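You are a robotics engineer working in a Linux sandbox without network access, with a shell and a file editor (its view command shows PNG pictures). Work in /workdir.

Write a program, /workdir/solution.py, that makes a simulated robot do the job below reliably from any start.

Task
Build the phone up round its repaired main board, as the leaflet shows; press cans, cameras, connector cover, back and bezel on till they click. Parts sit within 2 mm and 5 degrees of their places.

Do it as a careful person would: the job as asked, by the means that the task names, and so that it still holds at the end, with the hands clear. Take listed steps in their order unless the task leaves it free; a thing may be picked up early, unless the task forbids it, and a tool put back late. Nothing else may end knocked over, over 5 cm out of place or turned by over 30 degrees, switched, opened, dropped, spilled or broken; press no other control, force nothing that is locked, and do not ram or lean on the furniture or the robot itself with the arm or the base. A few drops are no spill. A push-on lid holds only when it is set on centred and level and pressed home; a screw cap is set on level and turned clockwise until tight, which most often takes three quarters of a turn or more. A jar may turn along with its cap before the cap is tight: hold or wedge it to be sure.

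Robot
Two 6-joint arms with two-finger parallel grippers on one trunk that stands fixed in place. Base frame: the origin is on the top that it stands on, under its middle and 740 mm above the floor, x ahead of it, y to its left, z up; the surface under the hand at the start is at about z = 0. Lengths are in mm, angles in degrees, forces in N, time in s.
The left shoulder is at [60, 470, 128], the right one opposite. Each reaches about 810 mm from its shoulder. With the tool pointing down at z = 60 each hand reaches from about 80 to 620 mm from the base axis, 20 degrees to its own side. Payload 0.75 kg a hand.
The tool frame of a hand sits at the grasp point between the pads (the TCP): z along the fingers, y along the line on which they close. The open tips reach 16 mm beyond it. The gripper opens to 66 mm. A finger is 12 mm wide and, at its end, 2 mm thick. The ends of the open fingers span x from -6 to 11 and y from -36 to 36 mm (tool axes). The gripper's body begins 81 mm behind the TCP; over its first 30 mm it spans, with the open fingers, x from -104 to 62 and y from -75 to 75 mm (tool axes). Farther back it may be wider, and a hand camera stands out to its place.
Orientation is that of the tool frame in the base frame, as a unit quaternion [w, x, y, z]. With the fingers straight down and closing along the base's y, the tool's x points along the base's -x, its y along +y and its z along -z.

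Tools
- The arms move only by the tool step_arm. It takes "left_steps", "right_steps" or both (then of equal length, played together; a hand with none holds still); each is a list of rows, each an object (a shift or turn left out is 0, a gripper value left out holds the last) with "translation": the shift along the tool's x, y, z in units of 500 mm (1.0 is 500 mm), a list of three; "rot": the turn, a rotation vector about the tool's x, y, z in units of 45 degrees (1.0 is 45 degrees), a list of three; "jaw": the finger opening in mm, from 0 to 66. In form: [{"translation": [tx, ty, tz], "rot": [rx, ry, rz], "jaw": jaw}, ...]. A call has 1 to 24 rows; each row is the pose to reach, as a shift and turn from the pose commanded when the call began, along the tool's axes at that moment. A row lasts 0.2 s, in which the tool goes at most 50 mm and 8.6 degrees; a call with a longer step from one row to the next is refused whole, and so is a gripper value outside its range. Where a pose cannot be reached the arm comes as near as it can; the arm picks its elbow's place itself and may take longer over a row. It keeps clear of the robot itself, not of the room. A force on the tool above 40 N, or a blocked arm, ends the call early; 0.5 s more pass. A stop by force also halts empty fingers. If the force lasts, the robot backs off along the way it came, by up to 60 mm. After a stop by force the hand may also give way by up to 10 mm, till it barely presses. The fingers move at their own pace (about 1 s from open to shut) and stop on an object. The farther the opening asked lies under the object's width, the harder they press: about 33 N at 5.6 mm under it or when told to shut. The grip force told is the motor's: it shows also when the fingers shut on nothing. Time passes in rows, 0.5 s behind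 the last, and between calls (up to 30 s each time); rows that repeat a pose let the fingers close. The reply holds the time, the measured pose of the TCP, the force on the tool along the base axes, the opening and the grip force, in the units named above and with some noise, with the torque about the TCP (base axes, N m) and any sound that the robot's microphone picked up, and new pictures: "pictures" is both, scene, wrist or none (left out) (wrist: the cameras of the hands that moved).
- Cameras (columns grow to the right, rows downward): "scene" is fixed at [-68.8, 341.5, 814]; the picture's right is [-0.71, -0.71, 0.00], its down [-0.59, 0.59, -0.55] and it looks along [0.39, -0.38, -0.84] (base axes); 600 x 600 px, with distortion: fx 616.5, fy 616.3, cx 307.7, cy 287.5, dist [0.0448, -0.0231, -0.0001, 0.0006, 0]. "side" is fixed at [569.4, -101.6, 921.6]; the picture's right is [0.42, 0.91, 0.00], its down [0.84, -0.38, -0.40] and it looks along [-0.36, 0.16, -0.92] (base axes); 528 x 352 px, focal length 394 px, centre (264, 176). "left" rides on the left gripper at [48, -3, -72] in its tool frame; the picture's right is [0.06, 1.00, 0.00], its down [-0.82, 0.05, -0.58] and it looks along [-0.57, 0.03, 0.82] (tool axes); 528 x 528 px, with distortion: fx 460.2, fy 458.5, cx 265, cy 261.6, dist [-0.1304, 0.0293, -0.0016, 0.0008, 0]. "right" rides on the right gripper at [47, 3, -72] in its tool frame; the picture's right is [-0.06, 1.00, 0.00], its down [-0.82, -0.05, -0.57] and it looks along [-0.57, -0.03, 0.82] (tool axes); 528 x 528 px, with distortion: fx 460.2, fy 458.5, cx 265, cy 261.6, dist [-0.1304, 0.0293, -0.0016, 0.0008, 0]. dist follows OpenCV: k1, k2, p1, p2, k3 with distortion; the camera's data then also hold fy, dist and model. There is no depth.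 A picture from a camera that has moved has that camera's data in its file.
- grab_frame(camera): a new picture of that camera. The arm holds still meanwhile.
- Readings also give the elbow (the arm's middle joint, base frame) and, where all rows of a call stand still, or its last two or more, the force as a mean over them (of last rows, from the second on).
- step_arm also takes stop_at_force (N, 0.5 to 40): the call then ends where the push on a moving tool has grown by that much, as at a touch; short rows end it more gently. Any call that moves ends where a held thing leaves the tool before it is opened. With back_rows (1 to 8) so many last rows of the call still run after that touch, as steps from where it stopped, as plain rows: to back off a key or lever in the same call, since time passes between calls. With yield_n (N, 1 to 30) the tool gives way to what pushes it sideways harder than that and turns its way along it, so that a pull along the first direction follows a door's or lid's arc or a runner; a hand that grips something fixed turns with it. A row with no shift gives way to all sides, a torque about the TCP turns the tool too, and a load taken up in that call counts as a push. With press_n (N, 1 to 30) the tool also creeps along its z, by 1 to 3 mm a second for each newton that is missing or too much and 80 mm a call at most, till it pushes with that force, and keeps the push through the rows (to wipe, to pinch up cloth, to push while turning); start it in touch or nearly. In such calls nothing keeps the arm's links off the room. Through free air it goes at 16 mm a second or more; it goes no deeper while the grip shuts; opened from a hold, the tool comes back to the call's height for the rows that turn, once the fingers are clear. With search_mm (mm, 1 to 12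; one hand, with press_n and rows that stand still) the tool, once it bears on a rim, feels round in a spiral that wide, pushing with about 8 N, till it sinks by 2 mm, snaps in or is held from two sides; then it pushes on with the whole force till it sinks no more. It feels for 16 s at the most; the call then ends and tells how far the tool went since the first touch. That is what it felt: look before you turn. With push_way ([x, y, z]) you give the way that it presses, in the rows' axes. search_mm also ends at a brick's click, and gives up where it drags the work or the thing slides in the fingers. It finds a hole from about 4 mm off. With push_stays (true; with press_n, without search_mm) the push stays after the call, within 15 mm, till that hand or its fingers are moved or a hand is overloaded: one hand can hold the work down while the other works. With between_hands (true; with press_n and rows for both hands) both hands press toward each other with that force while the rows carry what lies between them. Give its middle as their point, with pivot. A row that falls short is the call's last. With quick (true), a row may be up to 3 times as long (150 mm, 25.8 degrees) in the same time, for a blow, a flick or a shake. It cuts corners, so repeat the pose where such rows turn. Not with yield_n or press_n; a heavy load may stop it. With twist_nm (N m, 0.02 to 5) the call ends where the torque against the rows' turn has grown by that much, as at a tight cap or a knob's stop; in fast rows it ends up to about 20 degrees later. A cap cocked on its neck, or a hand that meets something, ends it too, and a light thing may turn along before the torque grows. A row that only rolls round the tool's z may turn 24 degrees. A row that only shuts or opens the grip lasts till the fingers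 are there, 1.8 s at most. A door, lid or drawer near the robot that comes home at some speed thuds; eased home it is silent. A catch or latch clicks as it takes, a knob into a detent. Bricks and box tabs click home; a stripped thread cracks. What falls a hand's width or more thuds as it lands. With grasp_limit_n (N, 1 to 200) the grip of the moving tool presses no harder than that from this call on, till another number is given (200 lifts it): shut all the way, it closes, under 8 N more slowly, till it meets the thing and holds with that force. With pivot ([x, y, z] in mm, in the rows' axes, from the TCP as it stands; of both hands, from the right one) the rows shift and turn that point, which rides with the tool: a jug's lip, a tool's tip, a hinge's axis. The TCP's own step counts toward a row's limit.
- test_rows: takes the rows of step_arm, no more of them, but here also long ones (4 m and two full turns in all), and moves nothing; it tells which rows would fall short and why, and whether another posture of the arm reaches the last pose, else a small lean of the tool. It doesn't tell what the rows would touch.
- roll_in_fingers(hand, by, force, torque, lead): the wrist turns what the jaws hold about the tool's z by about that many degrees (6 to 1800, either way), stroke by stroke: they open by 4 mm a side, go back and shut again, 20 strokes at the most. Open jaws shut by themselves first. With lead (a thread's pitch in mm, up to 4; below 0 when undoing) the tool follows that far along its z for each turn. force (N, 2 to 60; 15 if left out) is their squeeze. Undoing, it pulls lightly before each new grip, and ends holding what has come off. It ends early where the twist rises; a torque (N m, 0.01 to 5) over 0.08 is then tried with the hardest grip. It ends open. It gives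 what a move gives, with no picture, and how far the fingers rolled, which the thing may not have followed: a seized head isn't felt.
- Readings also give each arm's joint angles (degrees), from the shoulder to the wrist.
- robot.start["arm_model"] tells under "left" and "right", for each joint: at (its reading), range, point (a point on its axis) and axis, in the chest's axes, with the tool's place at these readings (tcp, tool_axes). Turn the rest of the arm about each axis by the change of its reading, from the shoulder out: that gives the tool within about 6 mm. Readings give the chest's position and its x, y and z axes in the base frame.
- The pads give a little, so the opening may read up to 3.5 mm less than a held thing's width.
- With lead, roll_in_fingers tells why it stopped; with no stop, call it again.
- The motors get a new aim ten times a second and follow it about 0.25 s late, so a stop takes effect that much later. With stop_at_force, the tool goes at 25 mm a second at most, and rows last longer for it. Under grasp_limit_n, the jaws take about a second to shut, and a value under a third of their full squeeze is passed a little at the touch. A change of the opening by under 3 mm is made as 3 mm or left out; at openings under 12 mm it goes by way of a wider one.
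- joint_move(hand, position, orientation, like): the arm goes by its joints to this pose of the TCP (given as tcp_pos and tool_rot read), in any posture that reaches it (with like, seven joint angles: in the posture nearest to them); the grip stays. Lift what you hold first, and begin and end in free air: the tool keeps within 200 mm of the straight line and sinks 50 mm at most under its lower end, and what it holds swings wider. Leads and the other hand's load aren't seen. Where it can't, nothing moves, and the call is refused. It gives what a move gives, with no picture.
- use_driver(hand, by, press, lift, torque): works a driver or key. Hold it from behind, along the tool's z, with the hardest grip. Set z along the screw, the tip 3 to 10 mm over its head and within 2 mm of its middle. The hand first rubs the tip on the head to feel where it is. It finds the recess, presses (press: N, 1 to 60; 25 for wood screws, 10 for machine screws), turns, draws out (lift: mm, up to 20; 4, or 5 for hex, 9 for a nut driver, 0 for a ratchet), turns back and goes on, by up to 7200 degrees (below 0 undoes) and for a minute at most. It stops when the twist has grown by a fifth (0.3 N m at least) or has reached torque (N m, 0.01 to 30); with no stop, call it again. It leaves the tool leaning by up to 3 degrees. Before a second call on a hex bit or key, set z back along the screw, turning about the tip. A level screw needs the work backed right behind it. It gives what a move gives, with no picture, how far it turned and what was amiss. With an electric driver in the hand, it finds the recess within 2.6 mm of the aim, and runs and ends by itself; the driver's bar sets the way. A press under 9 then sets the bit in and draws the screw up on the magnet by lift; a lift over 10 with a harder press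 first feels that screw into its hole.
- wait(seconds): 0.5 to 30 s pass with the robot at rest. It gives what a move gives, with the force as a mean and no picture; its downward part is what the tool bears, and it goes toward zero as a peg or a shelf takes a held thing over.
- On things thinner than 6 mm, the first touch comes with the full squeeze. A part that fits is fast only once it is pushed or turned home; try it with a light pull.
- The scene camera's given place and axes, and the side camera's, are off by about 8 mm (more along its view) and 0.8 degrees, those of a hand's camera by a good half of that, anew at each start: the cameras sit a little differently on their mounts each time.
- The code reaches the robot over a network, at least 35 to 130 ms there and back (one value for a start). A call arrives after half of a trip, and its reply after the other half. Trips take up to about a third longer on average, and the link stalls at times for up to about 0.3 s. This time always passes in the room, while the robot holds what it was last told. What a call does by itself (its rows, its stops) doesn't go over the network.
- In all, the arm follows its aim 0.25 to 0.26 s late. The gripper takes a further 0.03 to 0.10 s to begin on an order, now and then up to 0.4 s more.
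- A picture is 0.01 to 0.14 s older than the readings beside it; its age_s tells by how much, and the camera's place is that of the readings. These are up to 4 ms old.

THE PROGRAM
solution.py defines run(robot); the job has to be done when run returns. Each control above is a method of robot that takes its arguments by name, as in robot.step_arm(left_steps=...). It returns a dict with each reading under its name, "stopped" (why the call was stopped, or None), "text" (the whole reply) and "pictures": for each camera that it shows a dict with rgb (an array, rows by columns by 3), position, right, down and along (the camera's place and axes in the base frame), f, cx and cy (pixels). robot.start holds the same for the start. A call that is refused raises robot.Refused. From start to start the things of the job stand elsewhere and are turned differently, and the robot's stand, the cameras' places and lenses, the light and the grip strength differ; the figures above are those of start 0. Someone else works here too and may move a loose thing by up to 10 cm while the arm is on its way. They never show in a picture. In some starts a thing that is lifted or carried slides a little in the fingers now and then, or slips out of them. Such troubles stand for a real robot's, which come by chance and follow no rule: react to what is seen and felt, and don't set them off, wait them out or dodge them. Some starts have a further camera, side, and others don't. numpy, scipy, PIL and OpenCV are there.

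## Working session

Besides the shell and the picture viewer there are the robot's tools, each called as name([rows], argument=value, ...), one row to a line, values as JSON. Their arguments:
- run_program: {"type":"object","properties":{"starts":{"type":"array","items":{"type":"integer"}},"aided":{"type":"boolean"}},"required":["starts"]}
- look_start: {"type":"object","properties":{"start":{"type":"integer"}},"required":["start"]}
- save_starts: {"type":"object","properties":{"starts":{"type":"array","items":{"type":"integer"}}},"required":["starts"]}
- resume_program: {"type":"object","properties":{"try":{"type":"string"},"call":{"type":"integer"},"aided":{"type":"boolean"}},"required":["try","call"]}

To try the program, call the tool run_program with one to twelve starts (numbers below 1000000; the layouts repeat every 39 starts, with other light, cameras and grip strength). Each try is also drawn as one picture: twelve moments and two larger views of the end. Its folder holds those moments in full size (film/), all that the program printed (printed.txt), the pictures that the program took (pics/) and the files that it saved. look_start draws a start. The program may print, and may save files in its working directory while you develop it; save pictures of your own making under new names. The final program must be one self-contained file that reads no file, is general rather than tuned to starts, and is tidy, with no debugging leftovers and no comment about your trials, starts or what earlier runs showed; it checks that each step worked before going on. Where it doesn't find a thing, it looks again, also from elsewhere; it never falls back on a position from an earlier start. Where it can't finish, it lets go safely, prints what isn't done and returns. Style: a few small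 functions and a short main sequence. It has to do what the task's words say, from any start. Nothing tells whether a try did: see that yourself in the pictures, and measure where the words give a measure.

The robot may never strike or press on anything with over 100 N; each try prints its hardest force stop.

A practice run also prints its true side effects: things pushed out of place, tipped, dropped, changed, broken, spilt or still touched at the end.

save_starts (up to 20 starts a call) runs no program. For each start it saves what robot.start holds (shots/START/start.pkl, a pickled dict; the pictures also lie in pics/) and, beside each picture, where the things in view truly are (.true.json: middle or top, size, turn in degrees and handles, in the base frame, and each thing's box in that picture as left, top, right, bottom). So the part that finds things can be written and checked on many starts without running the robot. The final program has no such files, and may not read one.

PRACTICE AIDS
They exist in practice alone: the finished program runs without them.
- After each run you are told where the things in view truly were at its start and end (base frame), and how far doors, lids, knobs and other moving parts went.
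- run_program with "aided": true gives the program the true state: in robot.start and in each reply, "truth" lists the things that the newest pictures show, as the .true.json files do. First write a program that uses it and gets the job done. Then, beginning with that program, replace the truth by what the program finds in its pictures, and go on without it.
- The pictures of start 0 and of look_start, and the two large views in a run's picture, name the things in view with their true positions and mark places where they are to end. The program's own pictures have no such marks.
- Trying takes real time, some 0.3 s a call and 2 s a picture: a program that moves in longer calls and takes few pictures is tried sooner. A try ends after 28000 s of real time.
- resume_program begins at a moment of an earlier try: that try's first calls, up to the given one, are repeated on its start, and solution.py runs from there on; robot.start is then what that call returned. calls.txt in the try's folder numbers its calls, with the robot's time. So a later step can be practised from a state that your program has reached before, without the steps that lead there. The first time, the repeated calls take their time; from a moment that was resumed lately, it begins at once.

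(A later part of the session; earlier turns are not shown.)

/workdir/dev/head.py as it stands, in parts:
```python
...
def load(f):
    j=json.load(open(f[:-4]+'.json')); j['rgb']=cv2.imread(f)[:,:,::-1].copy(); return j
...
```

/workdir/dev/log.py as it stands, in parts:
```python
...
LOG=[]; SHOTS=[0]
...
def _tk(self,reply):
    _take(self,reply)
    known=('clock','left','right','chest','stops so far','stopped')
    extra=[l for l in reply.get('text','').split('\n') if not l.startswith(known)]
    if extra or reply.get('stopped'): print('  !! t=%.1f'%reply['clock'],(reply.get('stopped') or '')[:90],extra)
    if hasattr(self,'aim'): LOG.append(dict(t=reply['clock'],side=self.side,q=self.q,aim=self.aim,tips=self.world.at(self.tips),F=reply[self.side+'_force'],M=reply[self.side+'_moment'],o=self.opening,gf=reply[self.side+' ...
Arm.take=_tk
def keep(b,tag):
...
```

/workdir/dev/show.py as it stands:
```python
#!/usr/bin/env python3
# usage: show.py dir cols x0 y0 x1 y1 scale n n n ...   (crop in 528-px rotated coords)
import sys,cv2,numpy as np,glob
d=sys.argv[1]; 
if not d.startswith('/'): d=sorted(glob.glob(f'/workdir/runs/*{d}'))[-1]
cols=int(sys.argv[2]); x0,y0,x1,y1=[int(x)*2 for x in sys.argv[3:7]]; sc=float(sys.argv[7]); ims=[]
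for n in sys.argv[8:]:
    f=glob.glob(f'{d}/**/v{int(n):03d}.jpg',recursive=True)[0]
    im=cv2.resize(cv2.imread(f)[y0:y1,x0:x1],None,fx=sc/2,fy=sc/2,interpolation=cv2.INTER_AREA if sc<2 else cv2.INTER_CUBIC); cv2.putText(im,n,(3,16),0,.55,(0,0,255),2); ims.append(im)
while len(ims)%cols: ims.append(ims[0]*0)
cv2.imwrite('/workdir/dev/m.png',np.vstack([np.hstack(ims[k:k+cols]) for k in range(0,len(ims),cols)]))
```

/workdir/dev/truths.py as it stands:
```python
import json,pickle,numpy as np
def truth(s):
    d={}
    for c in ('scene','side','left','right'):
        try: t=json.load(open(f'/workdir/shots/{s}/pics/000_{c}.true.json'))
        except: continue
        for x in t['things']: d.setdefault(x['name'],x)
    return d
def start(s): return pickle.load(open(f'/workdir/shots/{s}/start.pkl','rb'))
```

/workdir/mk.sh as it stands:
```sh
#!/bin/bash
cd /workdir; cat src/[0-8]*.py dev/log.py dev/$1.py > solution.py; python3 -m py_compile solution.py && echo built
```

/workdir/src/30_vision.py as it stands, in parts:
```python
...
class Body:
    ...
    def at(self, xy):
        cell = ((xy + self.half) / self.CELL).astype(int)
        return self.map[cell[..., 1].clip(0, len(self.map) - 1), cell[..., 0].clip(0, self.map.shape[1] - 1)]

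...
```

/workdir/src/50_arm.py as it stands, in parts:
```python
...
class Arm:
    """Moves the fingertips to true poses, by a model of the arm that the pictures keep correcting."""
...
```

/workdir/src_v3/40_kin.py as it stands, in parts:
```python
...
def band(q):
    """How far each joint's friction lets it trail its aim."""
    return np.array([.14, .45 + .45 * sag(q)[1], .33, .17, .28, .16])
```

run_program(starts=[0,1,14])

```text
start 0: the program ran to its end; ended at 1879 s after 1263 calls; force stops 2, the hardest at 40 N; side effects: none; picture: runs/033_start0/film.png
truly, at the start (base frame, mm): repaired main board middle [275.0, 220.0, 16.0], turned -103.0 degrees; phone earpiece middle [374.0, 113.0, 15.0], turned -103.0 degrees; coin motor middle [258.0, 142.0, 15.0], turned -103.0 degrees; loudspeaker box middle [447.0, 187.0, 16.0], turned -103.0 degrees; small charging board middle [432.0, 119.0, 15.0], turned -103.0 degrees; flat phone battery middle [218.0, -147.0, 15.0], turned -110.0 degrees; charging coil plate middle [293.0, -174.0, 13.0], turned -110.0 degrees; sim card carrier middle [377.0, -191.0, 15.0], turned -110.0 degrees; large shield can middle [341.0, 216.0, 14.0], turned -103.0 degrees; small shield can middle [331.0, 172.0, 14.0], turned -103.0 degrees; connector cover middle [321.0, 125.0, 14.0], turned -103.0 degrees; large camera middle [395.0, 204.0, 15.0], turned -103.0 degrees; small camera middle [385.0, 160.0, 15.0], turned -103.0 degrees; teal phone back middle [233.0, -253.0, 14.0], turned -110.0 degrees; camera bezel middle [358.0, -261.0, 14.0], turned -110.0 degrees; open phone frame middle [358.0, 0.0, 27.0], turned -90.0 degrees
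truly, at the end (base frame, mm): repaired main board middle [398.0, -2.0, 29.0], turned -92.0 degrees; loudspeaker box middle [296.0, 18.0, 28.0], turned -92.0 degrees; small charging board middle [295.0, -11.0, 29.0], turned -92.0 degrees; flat phone battery middle [350.0, -1.0, 29.0], turned -92.0 degrees; charging coil plate middle [350.0, 0.0, 31.0], turned -92.0 degrees; sim card carrier middle [314.0, -20.0, 29.0], turned -92.0 degrees; large shield can middle [403.0, -3.0, 29.0], turned -92.0 degrees; large camera middle [408.0, 17.0, 29.0], turned -92.0 degrees; teal phone back middle [357.0, 0.0, 34.0], turned -92.0 degrees; camera bezel middle [400.0, 17.0, 34.0], turned -92.0 degrees; small heat pad middle [275.0, -503.0, 10.0], turned -90.0 degrees; black spacer middle [343.0, -477.0, 10.0], turned -90.0 degrees; thumb nut middle [391.0, -477.0, 12.0], turned -90.0 degrees; black spacer middle [343.0, -522.0, 10.0], turned -90.0 degrees; wide parts board middle [276.0, -221.0, 7.0], turned -110.0 degrees; thumb nut middle [391.0, -522.0, 12.0], turned -90.0 degrees
coil plate: stopped in row 7 (right hand): the held thing left the tool
confirm coil plate True [ 304. -164.   13.] -> [ 303.7 -163.5   12.9] tilt 0 t=987
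SIM carrier: the frame is not where it should be
BAD pressed back right [20, 49, 0] [ 0.19 -0.28  1.38  0.18 -1.6   0.84]
BAD pressed back right [20, 49, 0] [ 0.56 -0.42  1.52  0.13 -1.82  0.93]
back: stopped in row 4 (right hand): the force on the tool passed its limit at 40 N (the readings are from after the stop)
confirm back True [362.  -3.  33.] -> [361.8  -3.4  33.7] tilt 2 t=1480
BAD pressed back right [20, 50, 0] [ 1.01 -0.45  1.69  0.14 -2.14  1.44]
back: stopped in row 4 (right hand): the force on the tool passed its limit at 40 N (the readings are from after the stop)
confirm back True [361.  -4.  34.] -> [361.4  -4.2  33.8] tilt 2 t=1570
grip back left [ 0.    0.   -0.36] yaw -90 lean 4 frame
The phone is built up.

start 1: the program ran to its end; ended at 1409 s after 1009 calls; force stops 0; side effects: none; picture: runs/033_start1/film.png
truly, at the start (base frame, mm): repaired main board middle [245.0, 223.0, 16.0], turned -103.0 degrees; phone earpiece middle [344.0, 116.0, 15.0], turned -103.0 degrees; coin motor middle [227.0, 145.0, 15.0], turned -103.0 degrees; loudspeaker box middle [416.0, 190.0, 16.0], turned -103.0 degrees; small charging board middle [401.0, 121.0, 15.0], turned -103.0 degrees; flat phone battery middle [242.0, -165.0, 15.0], turned -102.0 degrees; charging coil plate middle [320.0, -182.0, 13.0], turned -102.0 degrees; sim card carrier middle [406.0, -188.0, 15.0], turned -102.0 degrees; large shield can middle [310.0, 218.0, 14.0], turned -103.0 degrees; small shield can middle [300.0, 174.0, 14.0], turned -103.0 degrees; connector cover middle [290.0, 128.0, 14.0], turned -103.0 degrees; large camera middle [364.0, 206.0, 15.0], turned -103.0 degrees; small camera middle [354.0, 163.0, 15.0], turned -103.0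 degrees; teal phone back middle [271.0, -269.0, 14.0], turned -102.0 degrees; camera bezel middle [396.0, -259.0, 14.0], turned -102.0 degrees; open phone frame middle [308.0, 0.0, 27.0], turned -90.0 degrees
truly, at the end (base frame, mm): repaired main board middle [348.0, 1.0, 28.0], turned -90.0 degrees; loudspeaker box middle [247.0, 18.0, 28.0], turned -90.0 degrees; small charging board middle [246.0, -12.0, 27.0], turned -90.0 degrees; flat phone battery middle [301.0, 0.0, 27.0], turned -90.0 degrees; charging coil plate middle [301.0, 0.0, 30.0], turned -90.0 degrees; sim card carrier middle [266.0, -19.0, 27.0], turned -90.0 degrees; large shield can middle [353.0, 0.0, 27.0], turned -90.0 degrees; small shield can middle [344.0, -19.0, 27.0], turned -90.0 degrees; connector cover middle [335.0, 0.0, 27.0], turned -90.0 degrees; large camera middle [357.0, 20.0, 28.0], turned -90.0 degrees; teal phone back middle [308.0, 0.0, 32.0], turned -90.0 degrees; camera bezel middle [349.0, 19.0, 34.0], turned -90.0 degrees; black spacer middle [293.0, -477.0, 10.0], turned -90.0 degrees; small heat pad middle [225.0, -503.0, 10.0], turned -90.0 degrees; thumb nut middle [341.0, -477.0, 12.0], turned -90.0 degrees; black spacer middle [293.0, -522.0, 10.0], turned -90.0 degrees
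regrip small can 13.9 [-0.23 -0.03 -0.98]
The phone is built up.

start 14: the program ran to its end; ended at 1316 s after 892 calls; force stops 1, the hardest at 42 N; side effects: none; picture: runs/033_start14/film.png
truly, at the start (base frame, mm): repaired main board middle [287.0, 202.0, 16.0], turned -91.0 degrees; phone earpiece middle [405.0, 116.0, 15.0], turned -91.0 degrees; coin motor middle [285.0, 122.0, 15.0], turned -91.0 degrees; loudspeaker box middle [462.0, 202.0, 16.0], turned -91.0 degrees; small charging board middle [460.0, 132.0, 15.0], turned -91.0 degrees; flat phone battery middle [230.0, -252.0, 15.0], turned -63.0 degrees; charging coil plate middle [302.0, -216.0, 13.0], turned -63.0 degrees; sim card carrier middle [372.0, -167.0, 15.0], turned -63.0 degrees; large shield can middle [352.0, 210.0, 14.0], turned -91.0 degrees; small shield can middle [351.0, 165.0, 14.0], turned -91.0 degrees; connector cover middle [350.0, 117.0, 14.0], turned -91.0 degrees; large camera middle [407.0, 209.0, 15.0], turned -91.0 degrees; small camera middle [406.0, 164.0, 15.0], turned -91.0 degrees; teal phone back middle [317.0, -314.0, 14.0], turned -63.0 degrees; camera bezel middle [409.0, -230.0, 14.0], turned -63.0 degrees; open phone frame middle [358.0, -50.0, 27.0], turned -90.0 degrees
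truly, at the end (base frame, mm): repaired main board middle [401.0, -49.0, 31.0], turned -92.0 degrees; phone earpiece middle [427.0, -50.0, 32.0], turned -92.0 degrees; coin motor middle [319.0, -29.0, 29.0], turned -92.0 degrees; loudspeaker box middle [300.0, -27.0, 30.0], turned -92.0 degrees; small charging board middle [298.0, -57.0, 28.0], turned -92.0 degrees; flat phone battery middle [354.0, -47.0, 30.0], turned -93.0 degrees; charging coil plate middle [354.0, -47.0, 32.0], turned -92.0 degrees; sim card carrier middle [314.0, -91.0, 10.0], turned -92.0 degrees; large shield can middle [406.0, -50.0, 31.0], turned -92.0 degrees; small shield can middle [396.0, -69.0, 30.0], turned -92.0 degrees; connector cover middle [387.0, -50.0, 31.0], turned -93.0 degrees; large camera middle [411.0, -31.0, 33.0], turned -93.0 degrees; small camera middle [394.0, -30.0, 33.0], turned -93.0 degrees; teal phone back middle [317.0, -314.0, 14.0], turned -63.0 degrees; camera bezel middle [409.0, -229.0, 14.0], turned -63.0 degrees; wide parts board middle [324.0, -261.0, 7.0], turned -63.0 degrees
SIM carrier: the frame is not where it should be
confirm SIM carrier False [316. -85.  25.] -> [316.3 -84.6  24.6] tilt 0 t=1162
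confirm SIM carrier False [316. -95.  22.] -> [316.1 -94.1  18.7] tilt 25 t=1175
confirm SIM carrier True [316. -95.  22.] -> [316.3 -94.1  17.4] tilt 25 t=1183
SIM carrier: the SIM carrier is not where it should be
confirm SIM carrier True [315. -94.  17.] -> [316.5 -93.9  13.6] tilt 20 t=1213
grip SIM carrier right [ 6.3  -0.   -1.48] yaw -0 lean 0 right mat
SIM carrier: the SIM carrier is not where it should be
confirm SIM carrier True [316. -94.  14.] -> [316.6 -93.8  12. ] tilt 17 t=1240
grip SIM carrier right [ 0.    0.   -2.13] yaw -0 lean 0 right mat
SIM carrier: stopped in row 2 (right hand): the force on the tool passed its limit at 42 N (the readings are from after the stop)
confirm SIM carrier True [319. -90.   7.] -> [316.9 -93.8   7.4] tilt 2 t=1307
SIM carrier: the SIM carrier cannot be gripped where it lies
Not done, as the SIM carrier would not go in: SIM carrier, back, bezel
```

```bash
cd /workdir && for s in 0 14; do awk '/== slide_in/{p=1} /== recover/{if(p){exit}} p' runs/033_start$s/full.txt | grep -v " jig " | cut -c1-150 | head -60; echo; done
```

```text
== slide_in t=1068 SIM carrier right
  v157 frame            n 167 share 0.63 [-0.01 -0.12  0.3  -0.06  0.03 -0.09] sd [0.35 0.32 0.32 0.25] 0.1s g0
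  v158 SIM carrier      n 218 share 0.87 [-0.03  0.    0.02  0.01  0.27 -0.16] sd [0.25 0.05 0.17 0.44] 0.0s g0
  v159 frame            n 232 share 0.69 [ 0.04  0.12  0.05 -0.01  0.02  0.05] sd [0.34 0.2  0.25 0.22] 0.1s g2
  v159 SIM carrier      n 216 share 0.93 [-0.01 -0.    0.02 -0.02  0.12 -0.09] sd [0.23 0.03 0.16 0.35] 0.0s g0
  settle True 6s [-0.09  1.97 -6.43 -0.47  0.31  0.21] -> [ 0.05  0.08  0.48 -0.72  0.75  0.01]
  v160 frame            n 238 share 0.67 [-0.02 -0.17 -0.02 -0.   -0.01 -0.01] sd [0.32 0.17 0.22 0.19] 0.1s g1
  v160 SIM carrier      n 202 share 0.88 [ 0.    0.    0.02 -0.02  0.04 -0.07] sd [0.23 0.06 0.16 0.3 ] 0.0s g0
  settle True 7s [-0.01  2.66  0.44 -0.62  0.58  0.13] -> [-0.02 -0.13  0.06  0.11 -0.02  0.29]
  v161 frame            n 232 share 0.63 [ 0.03  0.03  0.07 -0.01  0.    0.02] sd [0.31 0.17 0.21 0.17] 0.1s g2
  v161 SIM carrier      n 207 share 0.88 [ 0.   -0.    0.01 -0.01  0.06 -0.04] sd [0.22 0.06 0.16 0.29] 0.0s g0
  settle True 3s [ 0.    1.31  0.16 -0.07 -0.04  0.34] -> [ 0.   -0.02 -0.14 -0.25  0.29  0.39]
  v162 frame            n 231 share 0.68 [ 0.02  0.02  0.03 -0.   -0.01 -0.  ] sd [0.3  0.16 0.21 0.16] 0.1s g0
  v162 SIM carrier      n 211 share 0.94 [-0.01 -0.    0.02 -0.01  0.12 -0.04] sd [0.21 0.06 0.16 0.27] 0.0s g0
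  settle True 2s [ 0.05  1.42 -0.13 -0.37  0.28  0.43] -> [-0.11 -0.01  0.2  -0.62  0.56  0.31]
  v163 frame            n 229 share 0.66 [-0.    0.01  0.03  0.01  0.01 -0.01] sd [0.31 0.19 0.21 0.18] 0.1s g0
  v163 SIM carrier      n 213 share 0.94 [ 0.   -0.   -0.01 -0.01 -0.04 -0.04] sd [0.21 0.06 0.15 0.26] 0.0s g0
  settle True 7s [ 0.12  1.52  0.11 -0.57  0.53  0.34] -> [-0.05 -0.11  0.21 -0.67  0.45  0.41]
  v164 frame            n 231 share 0.68 [ 0.    0.06  0.02 -0.01 -0.01  0.01] sd [0.31 0.19 0.21 0.19] 0.1s g2
  v164 SIM carrier      n 194 share 0.92 [ 0.   -0.    0.   -0.    0.01 -0.03] sd [0.2  0.06 0.15 0.26] 0.0s g0
  settle True 2s [-0.07  0.8  -0.04 -0.68  0.46  0.45] -> [-0.03 -0.31  0.22 -0.92  0.73  0.32]
  v165 frame            n 227 share 0.66 [-0.    0.02  0.01  0.01  0.   -0.02] sd [0.32 0.2  0.21 0.2 ] 0.1s g2
  v165 SIM carrier      n 193 share 0.92 [-0.   -0.   -0.   -0.    0.02 -0.02] sd [0.2  0.06 0.15 0.25] 0.0s g0
  settle True 10s [ 0.1   1.27  0.36 -0.86  0.62  0.32] -> [-0.15  0.23  0.49 -0.37  0.3   0.35]
  v166 frame            n 232 share 0.56 [-0.01 -0.07  0.07 -0.02  0.01 -0.  ] sd [0.32 0.2  0.21 0.2 ] 0.1s g1
  v166 SIM carrier      n 128 share 0.78 [ 0.03 -0.02  0.05 -0.   -0.11  0.  ] sd [0.2  0.06 0.14 0.25] 0.0s g2
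  v166 SIM carrier      n 190 share 0.94 [ 0.   -0.05  0.75 -0.16  3.23  0.1 ] sd [0.28 0.21 1.51 0.56] 0.2s g0
  settle True 2s [-0.3   1.83  0.33 -0.25  0.31  0.36] -> [-0.24 -0.04  0.11 -0.5   0.59  0.22]
  v167 frame            n 229 share 0.50 [-0.02 -0.1   0.06 -0.01  0.02  0.02] sd [0.33 0.19 0.21 0.21] 0.1s g2
  v167 SIM carrier      n 167 share 0.83 [ 0.03 -0.02  0.05 -0.   -0.01  0.01] sd [0.2  0.06 0.15 0.25] 0.0s g0
  settle True 10s [-0.28  2.45  0.25 -0.47  0.58  0.25] -> [-0.07  0.43  0.03 -0.08  0.19  0.18]
  v168 frame            n 231 share 0.60 [-0.06  0.15  0.09 -0.03  0.02  0.02] sd [0.33 0.19 0.22 0.21] 0.1s g0
  v168 SIM carrier      n 141 share 0.92 [ 0.01  0.01  0.03 -0.01  0.1  -0.  ] sd [0.19 0.06 0.15 0.25] 0.0s g0
  settle True 12s [-0.11  2.79 -0.07 -0.17  0.19  0.36] -> [ 0.35 -0.    0.33 -0.26  0.3   0.22]
  v169 frame            n 226 share 0.67 [ 0.01  0.01  0.05 -0.01  0.   -0.01] sd [0.33 0.19 0.22 0.21] 0.1s g2
  v169 SIM carrier      n 117 share 0.94 [ 0.01 -0.   -0.   -0.04  0.15 -0.02] sd [0.19 0.06 0.14 0.25] 0.0s g0
  settle True 9s [ 0.29  2.49  0.42 -0.38  0.26  0.24] -> [ 0.09 -0.24  0.16 -0.64  0.32  0.41]
  v170 frame            n 229 share 0.67 [-0.04  0.15  0.11 -0.04  0.02  0.05] sd [0.32 0.19 0.22 0.2 ] 0.1s g2
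  settle True 10s [ 0.14  2.09  0.2  -0.61  0.35  0.46] -> [ 0.17 -0.05  0.65 -0.7   0.44  0.48]
  v171 frame            n 230 share 0.72 [-0.05  0.03  0.01 -0.    0.01  0.02] sd [0.32 0.19 0.22 0.2 ] 0.1s g0
  settle True 6s [ 0.14  1.95  0.62 -0.68  0.43  0.5 ] -> [ 0.22 -0.15  0.49 -0.53  0.44  0.5 ]
  v172 frame            n 233 share 0.56 [-0.   -0.08  0.05 -0.01 -0.02  0.01] sd [0.31 0.18 0.22 0.19] 0.1s g2
  settle True 9s [ 0.12  1.59  0.59 -0.55  0.42  0.52] -> [ 0.13  0.13  0.5  -0.4   0.28  0.49]
  v173 frame            n 232 share 0.62 [-0.08  0.06  0.07 -0.03  0.01 -0.  ] sd [0.31 0.18 0.22 0.19] 0.1s g2
== push_in t=1189 SIM carrier right
  v174 frame            n 235 share 0.71 [-0.01 -0.    0.01  0.01  0.04 -0.01] sd [0.35 0.25 0.21 0.25] 0.1s g0
  settle True 4s [ 0.74  1.62  1.86 -0.43  0.68 -0.37] -> [ 0.04  0.28  0.47 -0.6   0.7  -0.44]
  settle True 3s [ 0.05  2.28  0.46 -0.6   0.7  -0.44] -> [ 0.25 -0.15  0.12 -0.84  1.13 -0.54]
  settle True 2s [ 0.26  1.85  0.11 -0.84  1.13 -0.54] -> [-0.22 -0.42  0.16 -1.25  1.56 -0.55]
  settle True 10s [-0.21  1.58  0.16 -1.25  1.56 -0.55] -> [-0.3  -0.39 -0.65 -0.69  0.98 -0.55]
  settle True 3s [-0.3   0.43 -0.66 -0.69  0.98 -0.55] -> [-0.04 -0.09 -0.38 -0.69  1.12 -0.36]
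  v push [ 0.01  2.   -0.  ] [0.47 1.32 4.53] [-8.0, -13.5, -1.8]
  v175 frame            n 370 share 0.23 [ 0.03  0.03 -0.02 -0.01 -0.02  0.  ] sd [0.38 0.25 0.19 0.26] 0.1s g2
SIM carrier: the frame is not where it should be

== slide_in t=1051 SIM carrier right
  v146 frame            n 225 share 0.57 [ 0.21  0.28  0.68  0.01  0.08 -0.06] sd [0.38 0.33 0.42 0.25] 0.1s g2
  v147 SIM carrier      n 132 share 0.89 [ 0.03 -0.01  0.02  0.07  0.03  0.  ] sd [0.2  0.04 0.15 0.35] 0.0s g2
  v148 frame            n 228 share 0.52 [-0.   -0.05  0.09 -0.01  0.03  0.02] sd [0.35 0.17 0.27 0.2 ] 0.1s g1
  v148 SIM carrier      n 142 share 0.93 [ 0.04 -0.01  0.04  0.03  0.1   0.03] sd [0.18 0.03 0.14 0.27] 0.0s g2
  settle True 5s [-0.73  2.68 -5.04 -0.14  0.15 -0.19] -> [ 0.31 -0.18  0.07 -0.    0.07  0.28]
  v149 frame            n 246 share 0.61 [-0.    0.08  0.05  0.    0.01  0.01] sd [0.34 0.17 0.24 0.19] 0.1s g2
  v149 SIM carrier      n 196 share 0.93 [ 0.02 -0.    0.    0.03  0.12  0.  ] sd [0.18 0.06 0.14 0.25] 0.0s g0
  settle True 5s [ 0.4   2.34 -0.08 -0.03  0.17  0.29] -> [ 0.24 -0.35  0.25 -0.7   0.69  0.13]
  v150 frame            n 240 share 0.55 [-0.01  0.06  0.05  0.    0.02  0.  ] sd [0.33 0.15 0.22 0.17] 0.1s g2
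  v150 SIM carrier      n 202 share 0.95 [ 0.01 -0.   -0.01  0.01  0.04 -0.  ] sd [0.17 0.06 0.14 0.24] 0.0s g0
  settle True 10s [ 0.39  1.47  0.51 -0.73  0.7   0.13] -> [-0.11  0.47  0.49 -0.23  0.24 -0.02]
  v151 frame            n 247 share 0.62 [-0.01  0.03  0.04  0.01  0.01  0.01] sd [0.31 0.14 0.21 0.16] 0.1s g0
  v151 SIM carrier      n 202 share 0.92 [ 0.01 -0.   -0.    0.    0.04  0.01] sd [0.17 0.06 0.14 0.24] 0.0s g0
  settle True 3s [ 0.03  1.94  0.37 -0.26  0.24 -0.02] -> [ 0.17 -0.06  0.26 -0.76  0.44 -0.24]
  v152 frame            n 245 share 0.61 [-0.03  0.1   0.01 -0.   -0.   -0.  ] sd [0.31 0.17 0.21 0.18] 0.1s g1
  v152 SIM carrier      n 207 share 0.93 [ 0.01 -0.    0.    0.01  0.04 -0.01] sd [0.17 0.06 0.13 0.24] 0.0s g0
  settle True 2s [ 0.27  1.64  0.21 -0.7   0.52 -0.14] -> [-0.16  0.22  0.64 -0.98  0.9   0.01]
  v153 frame            n 242 share 0.60 [-0.04  0.14  0.02 -0.01 -0.    0.01] sd [0.32 0.18 0.2  0.2 ] 0.1s g2
  v153 SIM carrier      n 187 share 0.92 [ 0.   -0.   -0.    0.01 -0.05  0.  ] sd [0.16 0.06 0.13 0.23] 0.0s g0
  settle True 7s [ 0.14  1.37  1.25 -0.84  0.83  0.  ] -> [-0.21  0.29  0.12 -0.16  0.03  0.05]
  v154 frame            n 251 share 0.36 [ 0.01 -0.12  0.01  0.01  0.    0.01] sd [0.31 0.17 0.2  0.2 ] 0.1s g0
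  v154 SIM carrier      n 123 share 0.48 [-0.02  0.02  0.02 -0.01 -0.21 -0.02] sd [0.16 0.06 0.13 0.23] 0.0s g2
  v154 SIM carrier      n 185 share 0.73 [ 0.11  0.17  1.1   0.75  3.54 -0.31] sd [0.26 0.21 1.51 0.55] 0.2s g0
  settle True 4s [-0.3   1.76 -0.1   0.06  0.01  0.07] -> [-0.09 -0.05 -0.16 -0.13  0.33  0.04]
  v155 frame            n 244 share 0.32 [ 0.    0.04  0.06 -0.    0.02 -0.03] sd [0.33 0.2  0.21 0.23] 0.1s g2
  v155 SIM carrier      n 124 share 0.52 [-0.01  0.03  0.03  0.02 -0.19 -0.02] sd [0.17 0.07 0.14 0.24] 0.0s g2
  v155 SIM carrier      n 186 share 0.72 [ 0.1   0.13  1.06  0.72  3.68 -0.32] sd [0.26 0.21 1.51 0.56] 0.2s g0
  settle True 13s [-0.    2.01 -0.09  0.07  0.35  0.06] -> [-0.54  0.48 -0.1   0.46  0.12  0.03]
  v156 frame            n 242 share 0.34 [-0.01  0.05  0.03 -0.    0.01 -0.05] sd [0.34 0.23 0.22 0.25] 0.1s g0
  v156 SIM carrier      n 121 share 0.57 [ 0.02 -0.02  0.01  0.02  0.03 -0.01] sd [0.17 0.07 0.14 0.25] 0.0s g2
  v156 SIM carrier      n 168 share 0.65 [ 0.1   0.06  0.39  0.39  1.5  -0.13] sd [0.26 0.21 1.51 0.56] 0.3s g0
  settle True 9s [-0.63  2.91 -0.3   0.52  0.06  0.09] -> [ 0.28 -0.33 -0.03  0.43  0.12  0.11]
  v157 frame            n 247 share 0.32 [-0.05 -0.11  0.05  0.01  0.01 -0.05] sd [0.35 0.25 0.23 0.27] 0.1s g2
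  v157 SIM carrier      n 135 share 0.25 [ 0.    0.03  0.   -0.    0.01  0.01] sd [0.17 0.07 0.14 0.25] 0.0s g0
  v157 SIM carrier      n  98 share 0.56 [ 0.06  0.09 -2.42 -0.1   1.03 -0.06] sd [0.27 0.21 1.51 0.56] 0.2s g1
  ok slid SIM carrier [ 0.06  0.09 -2.42 -0.1   1.03 -0.06]
  settle True 10s [ 0.22  2.15  2.65 -0.59  0.02  0.15] -> [-0.06 -0.05  0.25 -0.04  0.33 -0.19]
  v158 frame            n 244 share 0.23 [ 0.02  0.09  0.03 -0.01  0.01  0.03] sd [0.36 0.27 0.24 0.28] 0.1s g0
  v158 SIM carrier      n 115 share 0.31 [-0.   -0.02  0.    0.02 -0.01 -0.02] sd [0.27 0.09 0.47 0.5 ] 0.0s g0
  v158 SIM carrier      n  84 share 0.44 [-0.01  0.04  2.37  0.6  -0.04 -0.11] sd [0.33 0.22 1.57 0.71] 0.2s g1
== push_in t=1140 SIM carrier right
  v159 frame            n 262 share 0.29 [ 0.04  0.03 -0.01  0.01  0.01 -0.01] sd [0.42 0.34 0.23 0.35] 0.1s g0
SIM carrier: the frame is not where it should be
```

```bash
cd /workdir && python3 dev/show.py 033_start14 3 164 200 384 400 2 151 152 153 154 156 158
```

```text
(no output)
```

View /workdir/dev/m.png

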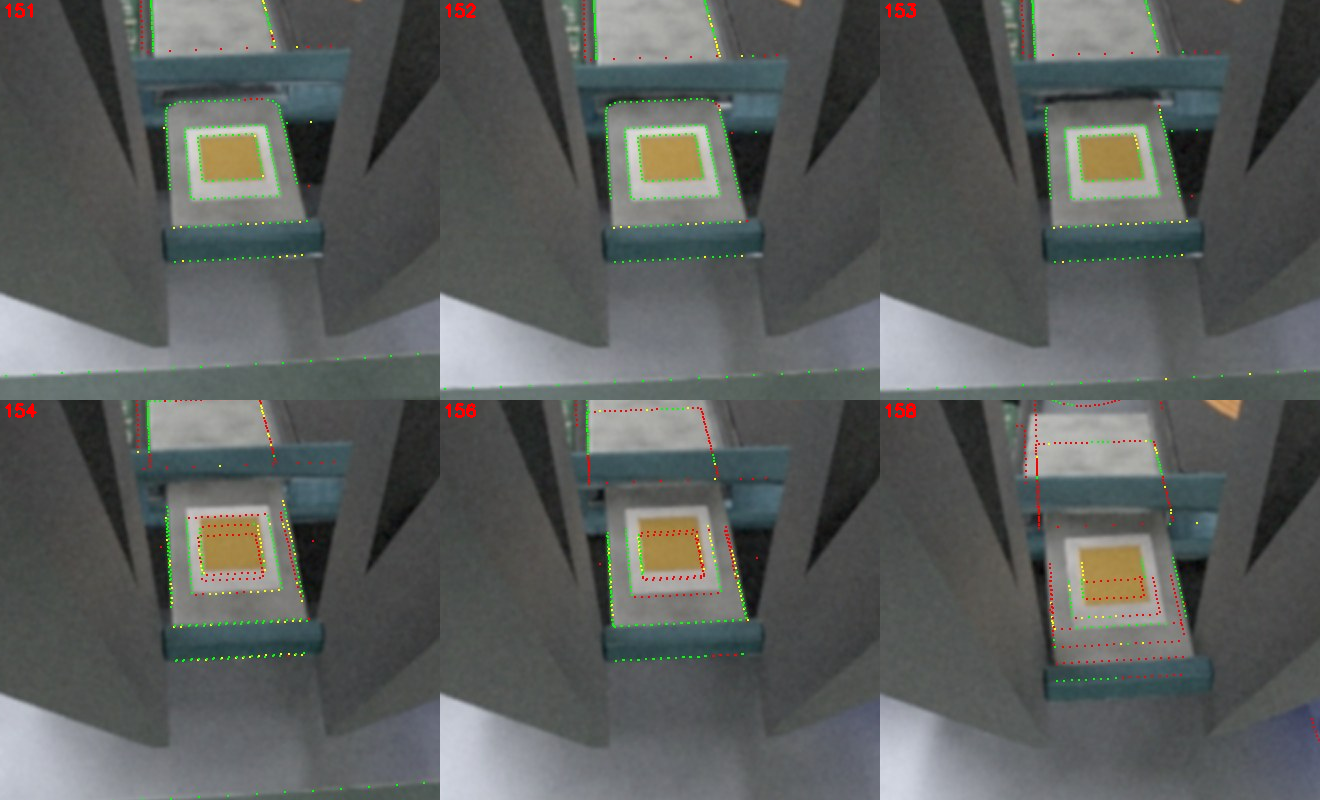

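```bash
cd /workdir && cat > dev/sim1.py <<'EOF'
exec(open('/workdir/dev/head.py').read())
run=sys.argv[1]; t0,t1=map(float,sys.argv[2:4])
L=pickle.load(open(sorted(glob.glob(f'/workdir/runs/*{run}'))[-1]+'/log.pkl','rb'))
for l in L:
    if t0<l['t']<t1: print('%.1f'%l['t'],l['tips'][:3,3],'aim-q',l['aim']-l['q'],'q',l['q'][[0,1,2,4]],np.array(l['F']),l['o'])
EOF
python3 dev/sim1.py 033_start14 1080 1102
```

```text
1080.7 [ 317.43 -112.45   22.74] aim-q [ 0.16 -0.01 -0.1  -0.07  0.26  0.33] q [ 48.33  16.06 109.04  41.88] [-0.5 -1.  -2.4] 14.6
1081.5 [ 317.33 -112.45   22.74] aim-q [0.05 0.12 0.02 0.06 0.05 0.08] q [ 48.35  16.05 109.05  41.87] [4.6 2.8 0.7] 14.6
1082.7 [ 316.67 -110.65   22.98] aim-q [-0.19  0.15 -0.05 -0.    0.47  0.1 ] q [ 48.59  16.02 109.12  41.45] [3.2 2.3 4.4] 14.6
1083.7 [ 316.55 -110.43   22.87] aim-q [ 0.1   0.46  0.17 -0.07 -0.11  0.22] q [ 48.57  16.04 109.13  41.43] [0.6 1.2 3.5] 14.6
1084.7 [ 317.15 -110.4    22.87] aim-q [ 0.01  0.71  0.11 -0.2  -0.2   0.35] q [ 48.44  16.08 109.13  41.38] [-0.7  0.1  4.3] 14.6
1085.4 [ 317.17 -110.51   22.78] aim-q [-0.01  0.65  0.01 -0.06 -0.02  0.2 ] q [ 48.49  16.06 109.14  41.33] [-1.7 -1.8  2.9] 14.6
1086.6 [ 317.27 -109.68   22.88] aim-q [-0.07  0.65 -0.02 -0.14  0.25  0.32] q [ 48.56  16.06 109.17  41.07] [1.1 0.1 3.8] 14.6
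1087.7 [ 317.52 -109.14   22.31] aim-q [0.06 0.89 0.19 0.11 0.05 0.04] q [ 48.66  16.09 109.29  40.63] [2.  0.9 7.1] 14.6
1088.5 [ 317.4  -109.26   21.4 ] aim-q [-0.    1.   -0.02  0.12  0.05 -0.02] q [ 48.66  16.21 109.28  40.64] [-6.2 -5.5  3.4] 14.6
1089.7 [ 316.98 -109.44   17.97] aim-q [-0.01  0.48  0.1   0.1  -0.01  0.02] q [ 48.67  16.74 109.16  40.7 ] [-6.6 -8.1  3.1] 14.6
1090.7 [ 317.2  -109.21   19.74] aim-q [ 0.27  1.13  0.26  0.26 -1.21  0.01] q [ 48.59  16.77 108.64  41.55] [-5.8 -5.5 -3.3] 14.6
1091.6 [ 317.46 -108.95   21.03] aim-q [-0.04  0.34 -0.    0.03 -0.33 -0.07] q [ 48.59  16.78 108.28  42.09] [-4.4 -5.9 -4.2] 14.6
1092.6 [ 317.58 -108.87   21.33] aim-q [-0.03  0.21 -0.31  0.04  0.1  -0.04] q [ 48.66  16.76 108.22  42.12] [-4.2 -5.9 -4.9] 14.6
1093.6 [ 317.64 -108.68   21.72] aim-q [ 0.22  0.08 -0.33 -0.24  0.05  0.41] q [ 48.6   16.8  108.05  42.38] [-3.7 -6.2 -4. ] 14.6
1094.6 [ 317.67 -108.39   22.33] aim-q [ 0.17  0.09 -0.38 -0.09  0.12  0.28] q [ 48.69  16.77 107.95  42.47] [-4.5 -5.1 -4.3] 14.6
1095.6 [ 317.66 -108.16   22.53] aim-q [ 0.25  0.12 -0.54 -0.36  0.31  0.58] q [ 48.66  16.73 108.01  42.37] [-3.  -4.6 -1.8] 14.6
1096.3 [ 317.76 -108.06   22.63] aim-q [ 0.17  0.14 -0.21 -0.19  0.01  0.3 ] q [ 48.65  16.74 107.97  42.4 ] [-2.1 -3.7 -1.4] 14.6
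1097.7 [ 318.06 -106.92   22.92] aim-q [ 0.09  0.15 -0.24 -0.3   0.37  0.43] q [ 48.73  16.72 107.99  42.04] [ 0.4 -1.3  1.6] 14.6
1098.7 [ 317.89 -106.01   23.04] aim-q [ 0.19  0.39  0.05 -0.   -0.02  0.22] q [ 48.9   16.74 107.95  41.89] [2.9 1.2 2.3] 14.6
1099.7 [ 317.67 -106.23   22.73] aim-q [ 0.27  0.31  0.22  0.04 -0.24  0.24] q [ 48.9   16.77 107.93  41.98] [6.5 4.6 0.6] 14.6
1100.7 [ 317.47 -106.33   22.63] aim-q [ 0.21  0.09  0.22 -0.02 -0.02  0.27] q [ 48.91  16.75 107.99  41.94] [ 5.2  5.1 -0.1] 14.6
1101.4 [ 317.37 -106.33   22.53] aim-q [ 0.15  0.31 -0.08 -0.03  0.08  0.23] q [ 48.92  16.75 108.01  41.91] [ 0.3 -1.8 -0.8] 14.6
```

```bash
cd /workdir && cat > dev/slack.py <<'EOF'
exec(open('/workdir/dev/head.py').read())
R=[]
for f in glob.glob('/workdir/runs/033*/log.pkl')+glob.glob('/workdir/runs/028*/log.pkl')+glob.glob('/workdir/runs/031*/log.pkl'):
    L=pickle.load(open(f,'rb'))
    for z,a,b in zip(L,L[1:],L[2:]):
        if a['side']!=b['side'] or z['side']!=a['side'] or np.abs(b['aim']-a['aim']).max()>1.5 or np.abs(a['aim']-z['aim']).max()>1.5 or a['tips'][2,3]>60: continue
        bd=band(a['q'])[1]
        R.append(((b['aim']-a['q'])[1]/bd,(b['q']-a['q'])[1],abs(b['o']-a['o'])>2,b['t']-a['t'],norm((b['tips']-a['tips'])[:3,3]),np.abs(b['aim']-a['aim']).max()==0,(a['aim']-a['q'])[1]/bd))
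R=np.array(R)
for nm,m in (('move',(R[:,2]==0)&(R[:,5]==0)),('still',(R[:,2]==0)&(R[:,5]==1)),('jaw',(R[:,2]==1)&(R[:,5]==1))):
    print(nm)
    for lo,hi in zip(np.r_[-3,np.arange(-1.2,1.3,.2)],np.r_[np.arange(-1.2,1.3,.2),3]):
        r=R[m&(R[:,0]>=lo)&(R[:,0]<hi)]
        if len(r)>2: print('  %.1f..%.1f n%5d dq1 mean %.2f  |dq|>.15: %.1f%%  max %.2f'%(lo,hi,len(r),r[:,1].mean(),100*(abs(r[:,1])>.15).mean(),abs(r[:,1]).max()), 'tips move p50 %.1f p90 %.1f max %.1f'%tuple(np.percentile(r[:,4],[50,90,100])) if nm!='move' else '')
EOF
python3 dev/slack.py
```

```text
move
  -1.0..-0.8 n    9 dq1 mean -0.02  |dq|>.15: 0.0%  max 0.08 
  -0.8..-0.6 n   22 dq1 mean -0.06  |dq|>.15: 18.2%  max 0.45 
  -0.6..-0.4 n  105 dq1 mean -0.04  |dq|>.15: 10.5%  max 0.70 
  -0.4..-0.2 n  320 dq1 mean -0.03  |dq|>.15: 7.8%  max 0.48 
  -0.2..-0.0 n  835 dq1 mean -0.02  |dq|>.15: 5.6%  max 0.63 
  -0.0..0.2 n 1706 dq1 mean -0.01  |dq|>.15: 4.9%  max 0.95 
  0.2..0.4 n 1584 dq1 mean 0.02  |dq|>.15: 6.3%  max 0.95 
  0.4..0.6 n  847 dq1 mean 0.03  |dq|>.15: 8.1%  max 1.12 
  0.6..0.8 n  544 dq1 mean 0.04  |dq|>.15: 10.7%  max 1.01 
  0.8..1.0 n  513 dq1 mean 0.06  |dq|>.15: 11.7%  max 1.26 
  1.0..1.2 n  343 dq1 mean 0.17  |dq|>.15: 19.2%  max 1.29 
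  1.2..3.0 n  499 dq1 mean 0.20  |dq|>.15: 36.7%  max 1.80 
still
  -0.6..-0.4 n   12 dq1 mean -0.82  |dq|>.15: 16.7%  max 5.80 tips move p50 0.3 p90 23.5 max 39.9
  -0.4..-0.2 n   55 dq1 mean -0.31  |dq|>.15: 14.5%  max 3.93 tips move p50 0.2 p90 17.8 max 28.3
  -0.2..-0.0 n  151 dq1 mean -0.25  |dq|>.15: 12.6%  max 19.81 tips move p50 0.2 p90 4.6 max 219.8
  -0.0..0.2 n  246 dq1 mean -0.24  |dq|>.15: 16.7%  max 4.16 tips move p50 0.2 p90 21.5 max 27.7
  0.2..0.4 n  247 dq1 mean -0.27  |dq|>.15: 32.0%  max 4.96 tips move p50 0.2 p90 25.0 max 27.9
  0.4..0.6 n  131 dq1 mean -0.18  |dq|>.15: 19.8%  max 3.62 tips move p50 0.1 p90 22.7 max 30.2
  0.6..0.8 n   37 dq1 mean 0.13  |dq|>.15: 21.6%  max 3.21 tips move p50 0.2 p90 14.9 max 27.5
  0.8..1.0 n   17 dq1 mean -0.01  |dq|>.15: 11.8%  max 0.86 tips move p50 1.0 p90 2.2 max 7.3
  1.0..1.2 n    3 dq1 mean 0.24  |dq|>.15: 66.7%  max 0.52 tips move p50 1.5 p90 3.1 max 3.5
  1.2..3.0 n    3 dq1 mean 0.29  |dq|>.15: 66.7%  max 1.74 tips move p50 1.9 p90 17.7 max 21.6
jaw
  -0.6..-0.4 n    3 dq1 mean -0.04  |dq|>.15: 0.0%  max 0.07 tips move p50 0.4 p90 0.7 max 0.8
  -0.4..-0.2 n   13 dq1 mean -5.09  |dq|>.15: 15.4%  max 34.13 tips move p50 0.6 p90 146.8 max 222.5
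  -0.2..-0.0 n   28 dq1 mean -2.87  |dq|>.15: 21.4%  max 32.42 tips move p50 0.8 p90 128.1 max 224.4
  -0.0..0.2 n   75 dq1 mean -3.02  |dq|>.15: 13.3%  max 41.51 tips move p50 0.6 p90 152.2 max 311.3
  0.2..0.4 n   87 dq1 mean -0.28  |dq|>.15: 4.6%  max 11.72 tips move p50 0.4 p90 1.2 max 249.0
  0.4..0.6 n   48 dq1 mean 0.01  |dq|>.15: 0.0%  max 0.09 tips move p50 0.4 p90 0.9 max 5.6
  0.6..0.8 n   13 dq1 mean 0.02  |dq|>.15: 0.0%  max 0.08 tips move p50 0.5 p90 1.2 max 1.7
  0.8..1.0 n    7 dq1 mean 0.01  |dq|>.15: 0.0%  max 0.03 tips move p50 0.2 p90 0.5 max 0.5
```

```bash
cd /workdir && python3 - <<'EOF'
s=open('dev/slack.py').read()
s=s.replace("glob.glob('/workdir/runs/033*/log.pkl')+","glob.glob('/workdir/runs/026*/log.pkl')+glob.glob('/workdir/runs/027*/log.pkl')+")
s=s.replace("(R[:,2]==0)&(R[:,5]==0))","(R[:,2]==0)&(R[:,5]==0)&(R[:,3]<1.15))")
open('dev/slack.py','w').write(s)
s=open('dev/log.py').read()
a=s.index("    if hasattr(self,'aim'): LOG"); b=s.index("Arm.take=_tk")
s=s[:a]+'''_arr=Arm.arrive
def _ar(self,aim,reply):
    try: _arr(self,aim,reply)
    finally: LOG.append(dict(t=reply['clock'],side=self.side,q=self.q,aim=aim,tips=self.world.at(self.tips),F=reply[self.side+'_force'],M=reply[self.side+'_moment'],o=self.opening,gf=reply[self.side+'_gripper_force']))
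Arm.arrive=_ar
'''+s[b:]
open('dev/log.py','w').write(s)
EOF
python3 dev/slack.py
```

```text
move
  -3.0..-1.2 n    8 dq1 mean -0.04  |dq|>.15: 12.5%  max 0.17 
  -1.2..-1.0 n    4 dq1 mean -0.13  |dq|>.15: 25.0%  max 0.42 
  -1.0..-0.8 n   20 dq1 mean -0.02  |dq|>.15: 0.0%  max 0.10 
  -0.8..-0.6 n   40 dq1 mean -0.05  |dq|>.15: 12.5%  max 0.45 
  -0.6..-0.4 n  145 dq1 mean -0.04  |dq|>.15: 9.0%  max 0.70 
  -0.4..-0.2 n  432 dq1 mean -0.03  |dq|>.15: 6.0%  max 0.39 
  -0.2..-0.0 n 1008 dq1 mean -0.02  |dq|>.15: 3.5%  max 0.37 
  -0.0..0.2 n 1759 dq1 mean -0.01  |dq|>.15: 3.4%  max 0.36 
  0.2..0.4 n 1685 dq1 mean -0.00  |dq|>.15: 2.3%  max 0.28 
  0.4..0.6 n 1050 dq1 mean 0.00  |dq|>.15: 1.6%  max 0.33 
  0.6..0.8 n  668 dq1 mean 0.00  |dq|>.15: 1.5%  max 0.46 
  0.8..1.0 n  552 dq1 mean 0.01  |dq|>.15: 1.1%  max 0.46 
  1.0..1.2 n  333 dq1 mean 0.02  |dq|>.15: 2.4%  max 0.47 
  1.2..3.0 n  319 dq1 mean 0.09  |dq|>.15: 36.4%  max 0.84 
still
  -0.8..-0.6 n    4 dq1 mean -0.02  |dq|>.15: 0.0%  max 0.05 tips move p50 0.1 p90 0.2 max 0.2
  -0.6..-0.4 n   10 dq1 mean -0.03  |dq|>.15: 0.0%  max 0.12 tips move p50 0.3 p90 0.4 max 0.5
  -0.4..-0.2 n   70 dq1 mean -0.02  |dq|>.15: 1.4%  max 0.18 tips move p50 0.2 p90 0.3 max 0.5
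  -0.2..-0.0 n  189 dq1 mean -0.01  |dq|>.15: 2.1%  max 0.30 tips move p50 0.1 p90 0.3 max 0.8
  -0.0..0.2 n  257 dq1 mean -0.01  |dq|>.15: 0.4%  max 0.18 tips move p50 0.1 p90 0.3 max 0.8
  0.2..0.4 n  221 dq1 mean -0.00  |dq|>.15: 0.0%  max 0.14 tips move p50 0.1 p90 0.2 max 1.5
  0.4..0.6 n  133 dq1 mean 0.00  |dq|>.15: 0.0%  max 0.09 tips move p50 0.1 p90 0.2 max 1.0
  0.6..0.8 n   24 dq1 mean -0.00  |dq|>.15: 4.2%  max 0.18 tips move p50 0.1 p90 0.2 max 0.4
  0.8..1.0 n    8 dq1 mean 0.01  |dq|>.15: 0.0%  max 0.07 tips move p50 0.1 p90 0.2 max 0.2
  1.2..3.0 n    3 dq1 mean -0.00  |dq|>.15: 0.0%  max 0.05 tips move p50 0.1 p90 0.3 max 0.3
jaw
  -0.6..-0.4 n    5 dq1 mean -0.06  |dq|>.15: 0.0%  max 0.11 tips move p50 0.8 p90 0.9 max 0.9
  -0.4..-0.2 n   16 dq1 mean -0.05  |dq|>.15: 0.0%  max 0.14 tips move p50 0.6 p90 1.6 max 2.5
  -0.2..-0.0 n   41 dq1 mean -0.04  |dq|>.15: 9.8%  max 0.27 tips move p50 0.5 p90 1.9 max 2.5
  -0.0..0.2 n  107 dq1 mean -0.02  |dq|>.15: 0.9%  max 0.17 tips move p50 0.6 p90 1.3 max 3.1
  0.2..0.4 n  140 dq1 mean -0.01  |dq|>.15: 2.1%  max 0.20 tips move p50 0.5 p90 1.2 max 2.9
  0.4..0.6 n   67 dq1 mean 0.01  |dq|>.15: 0.0%  max 0.09 tips move p50 0.5 p90 1.2 max 5.6
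  0.6..0.8 n   19 dq1 mean 0.02  |dq|>.15: 0.0%  max 0.13 tips move p50 0.5 p90 1.3 max 1.7
  0.8..1.0 n    7 dq1 mean 0.01  |dq|>.15: 0.0%  max 0.05 tips move p50 0.3 p90 0.6 max 0.9
```

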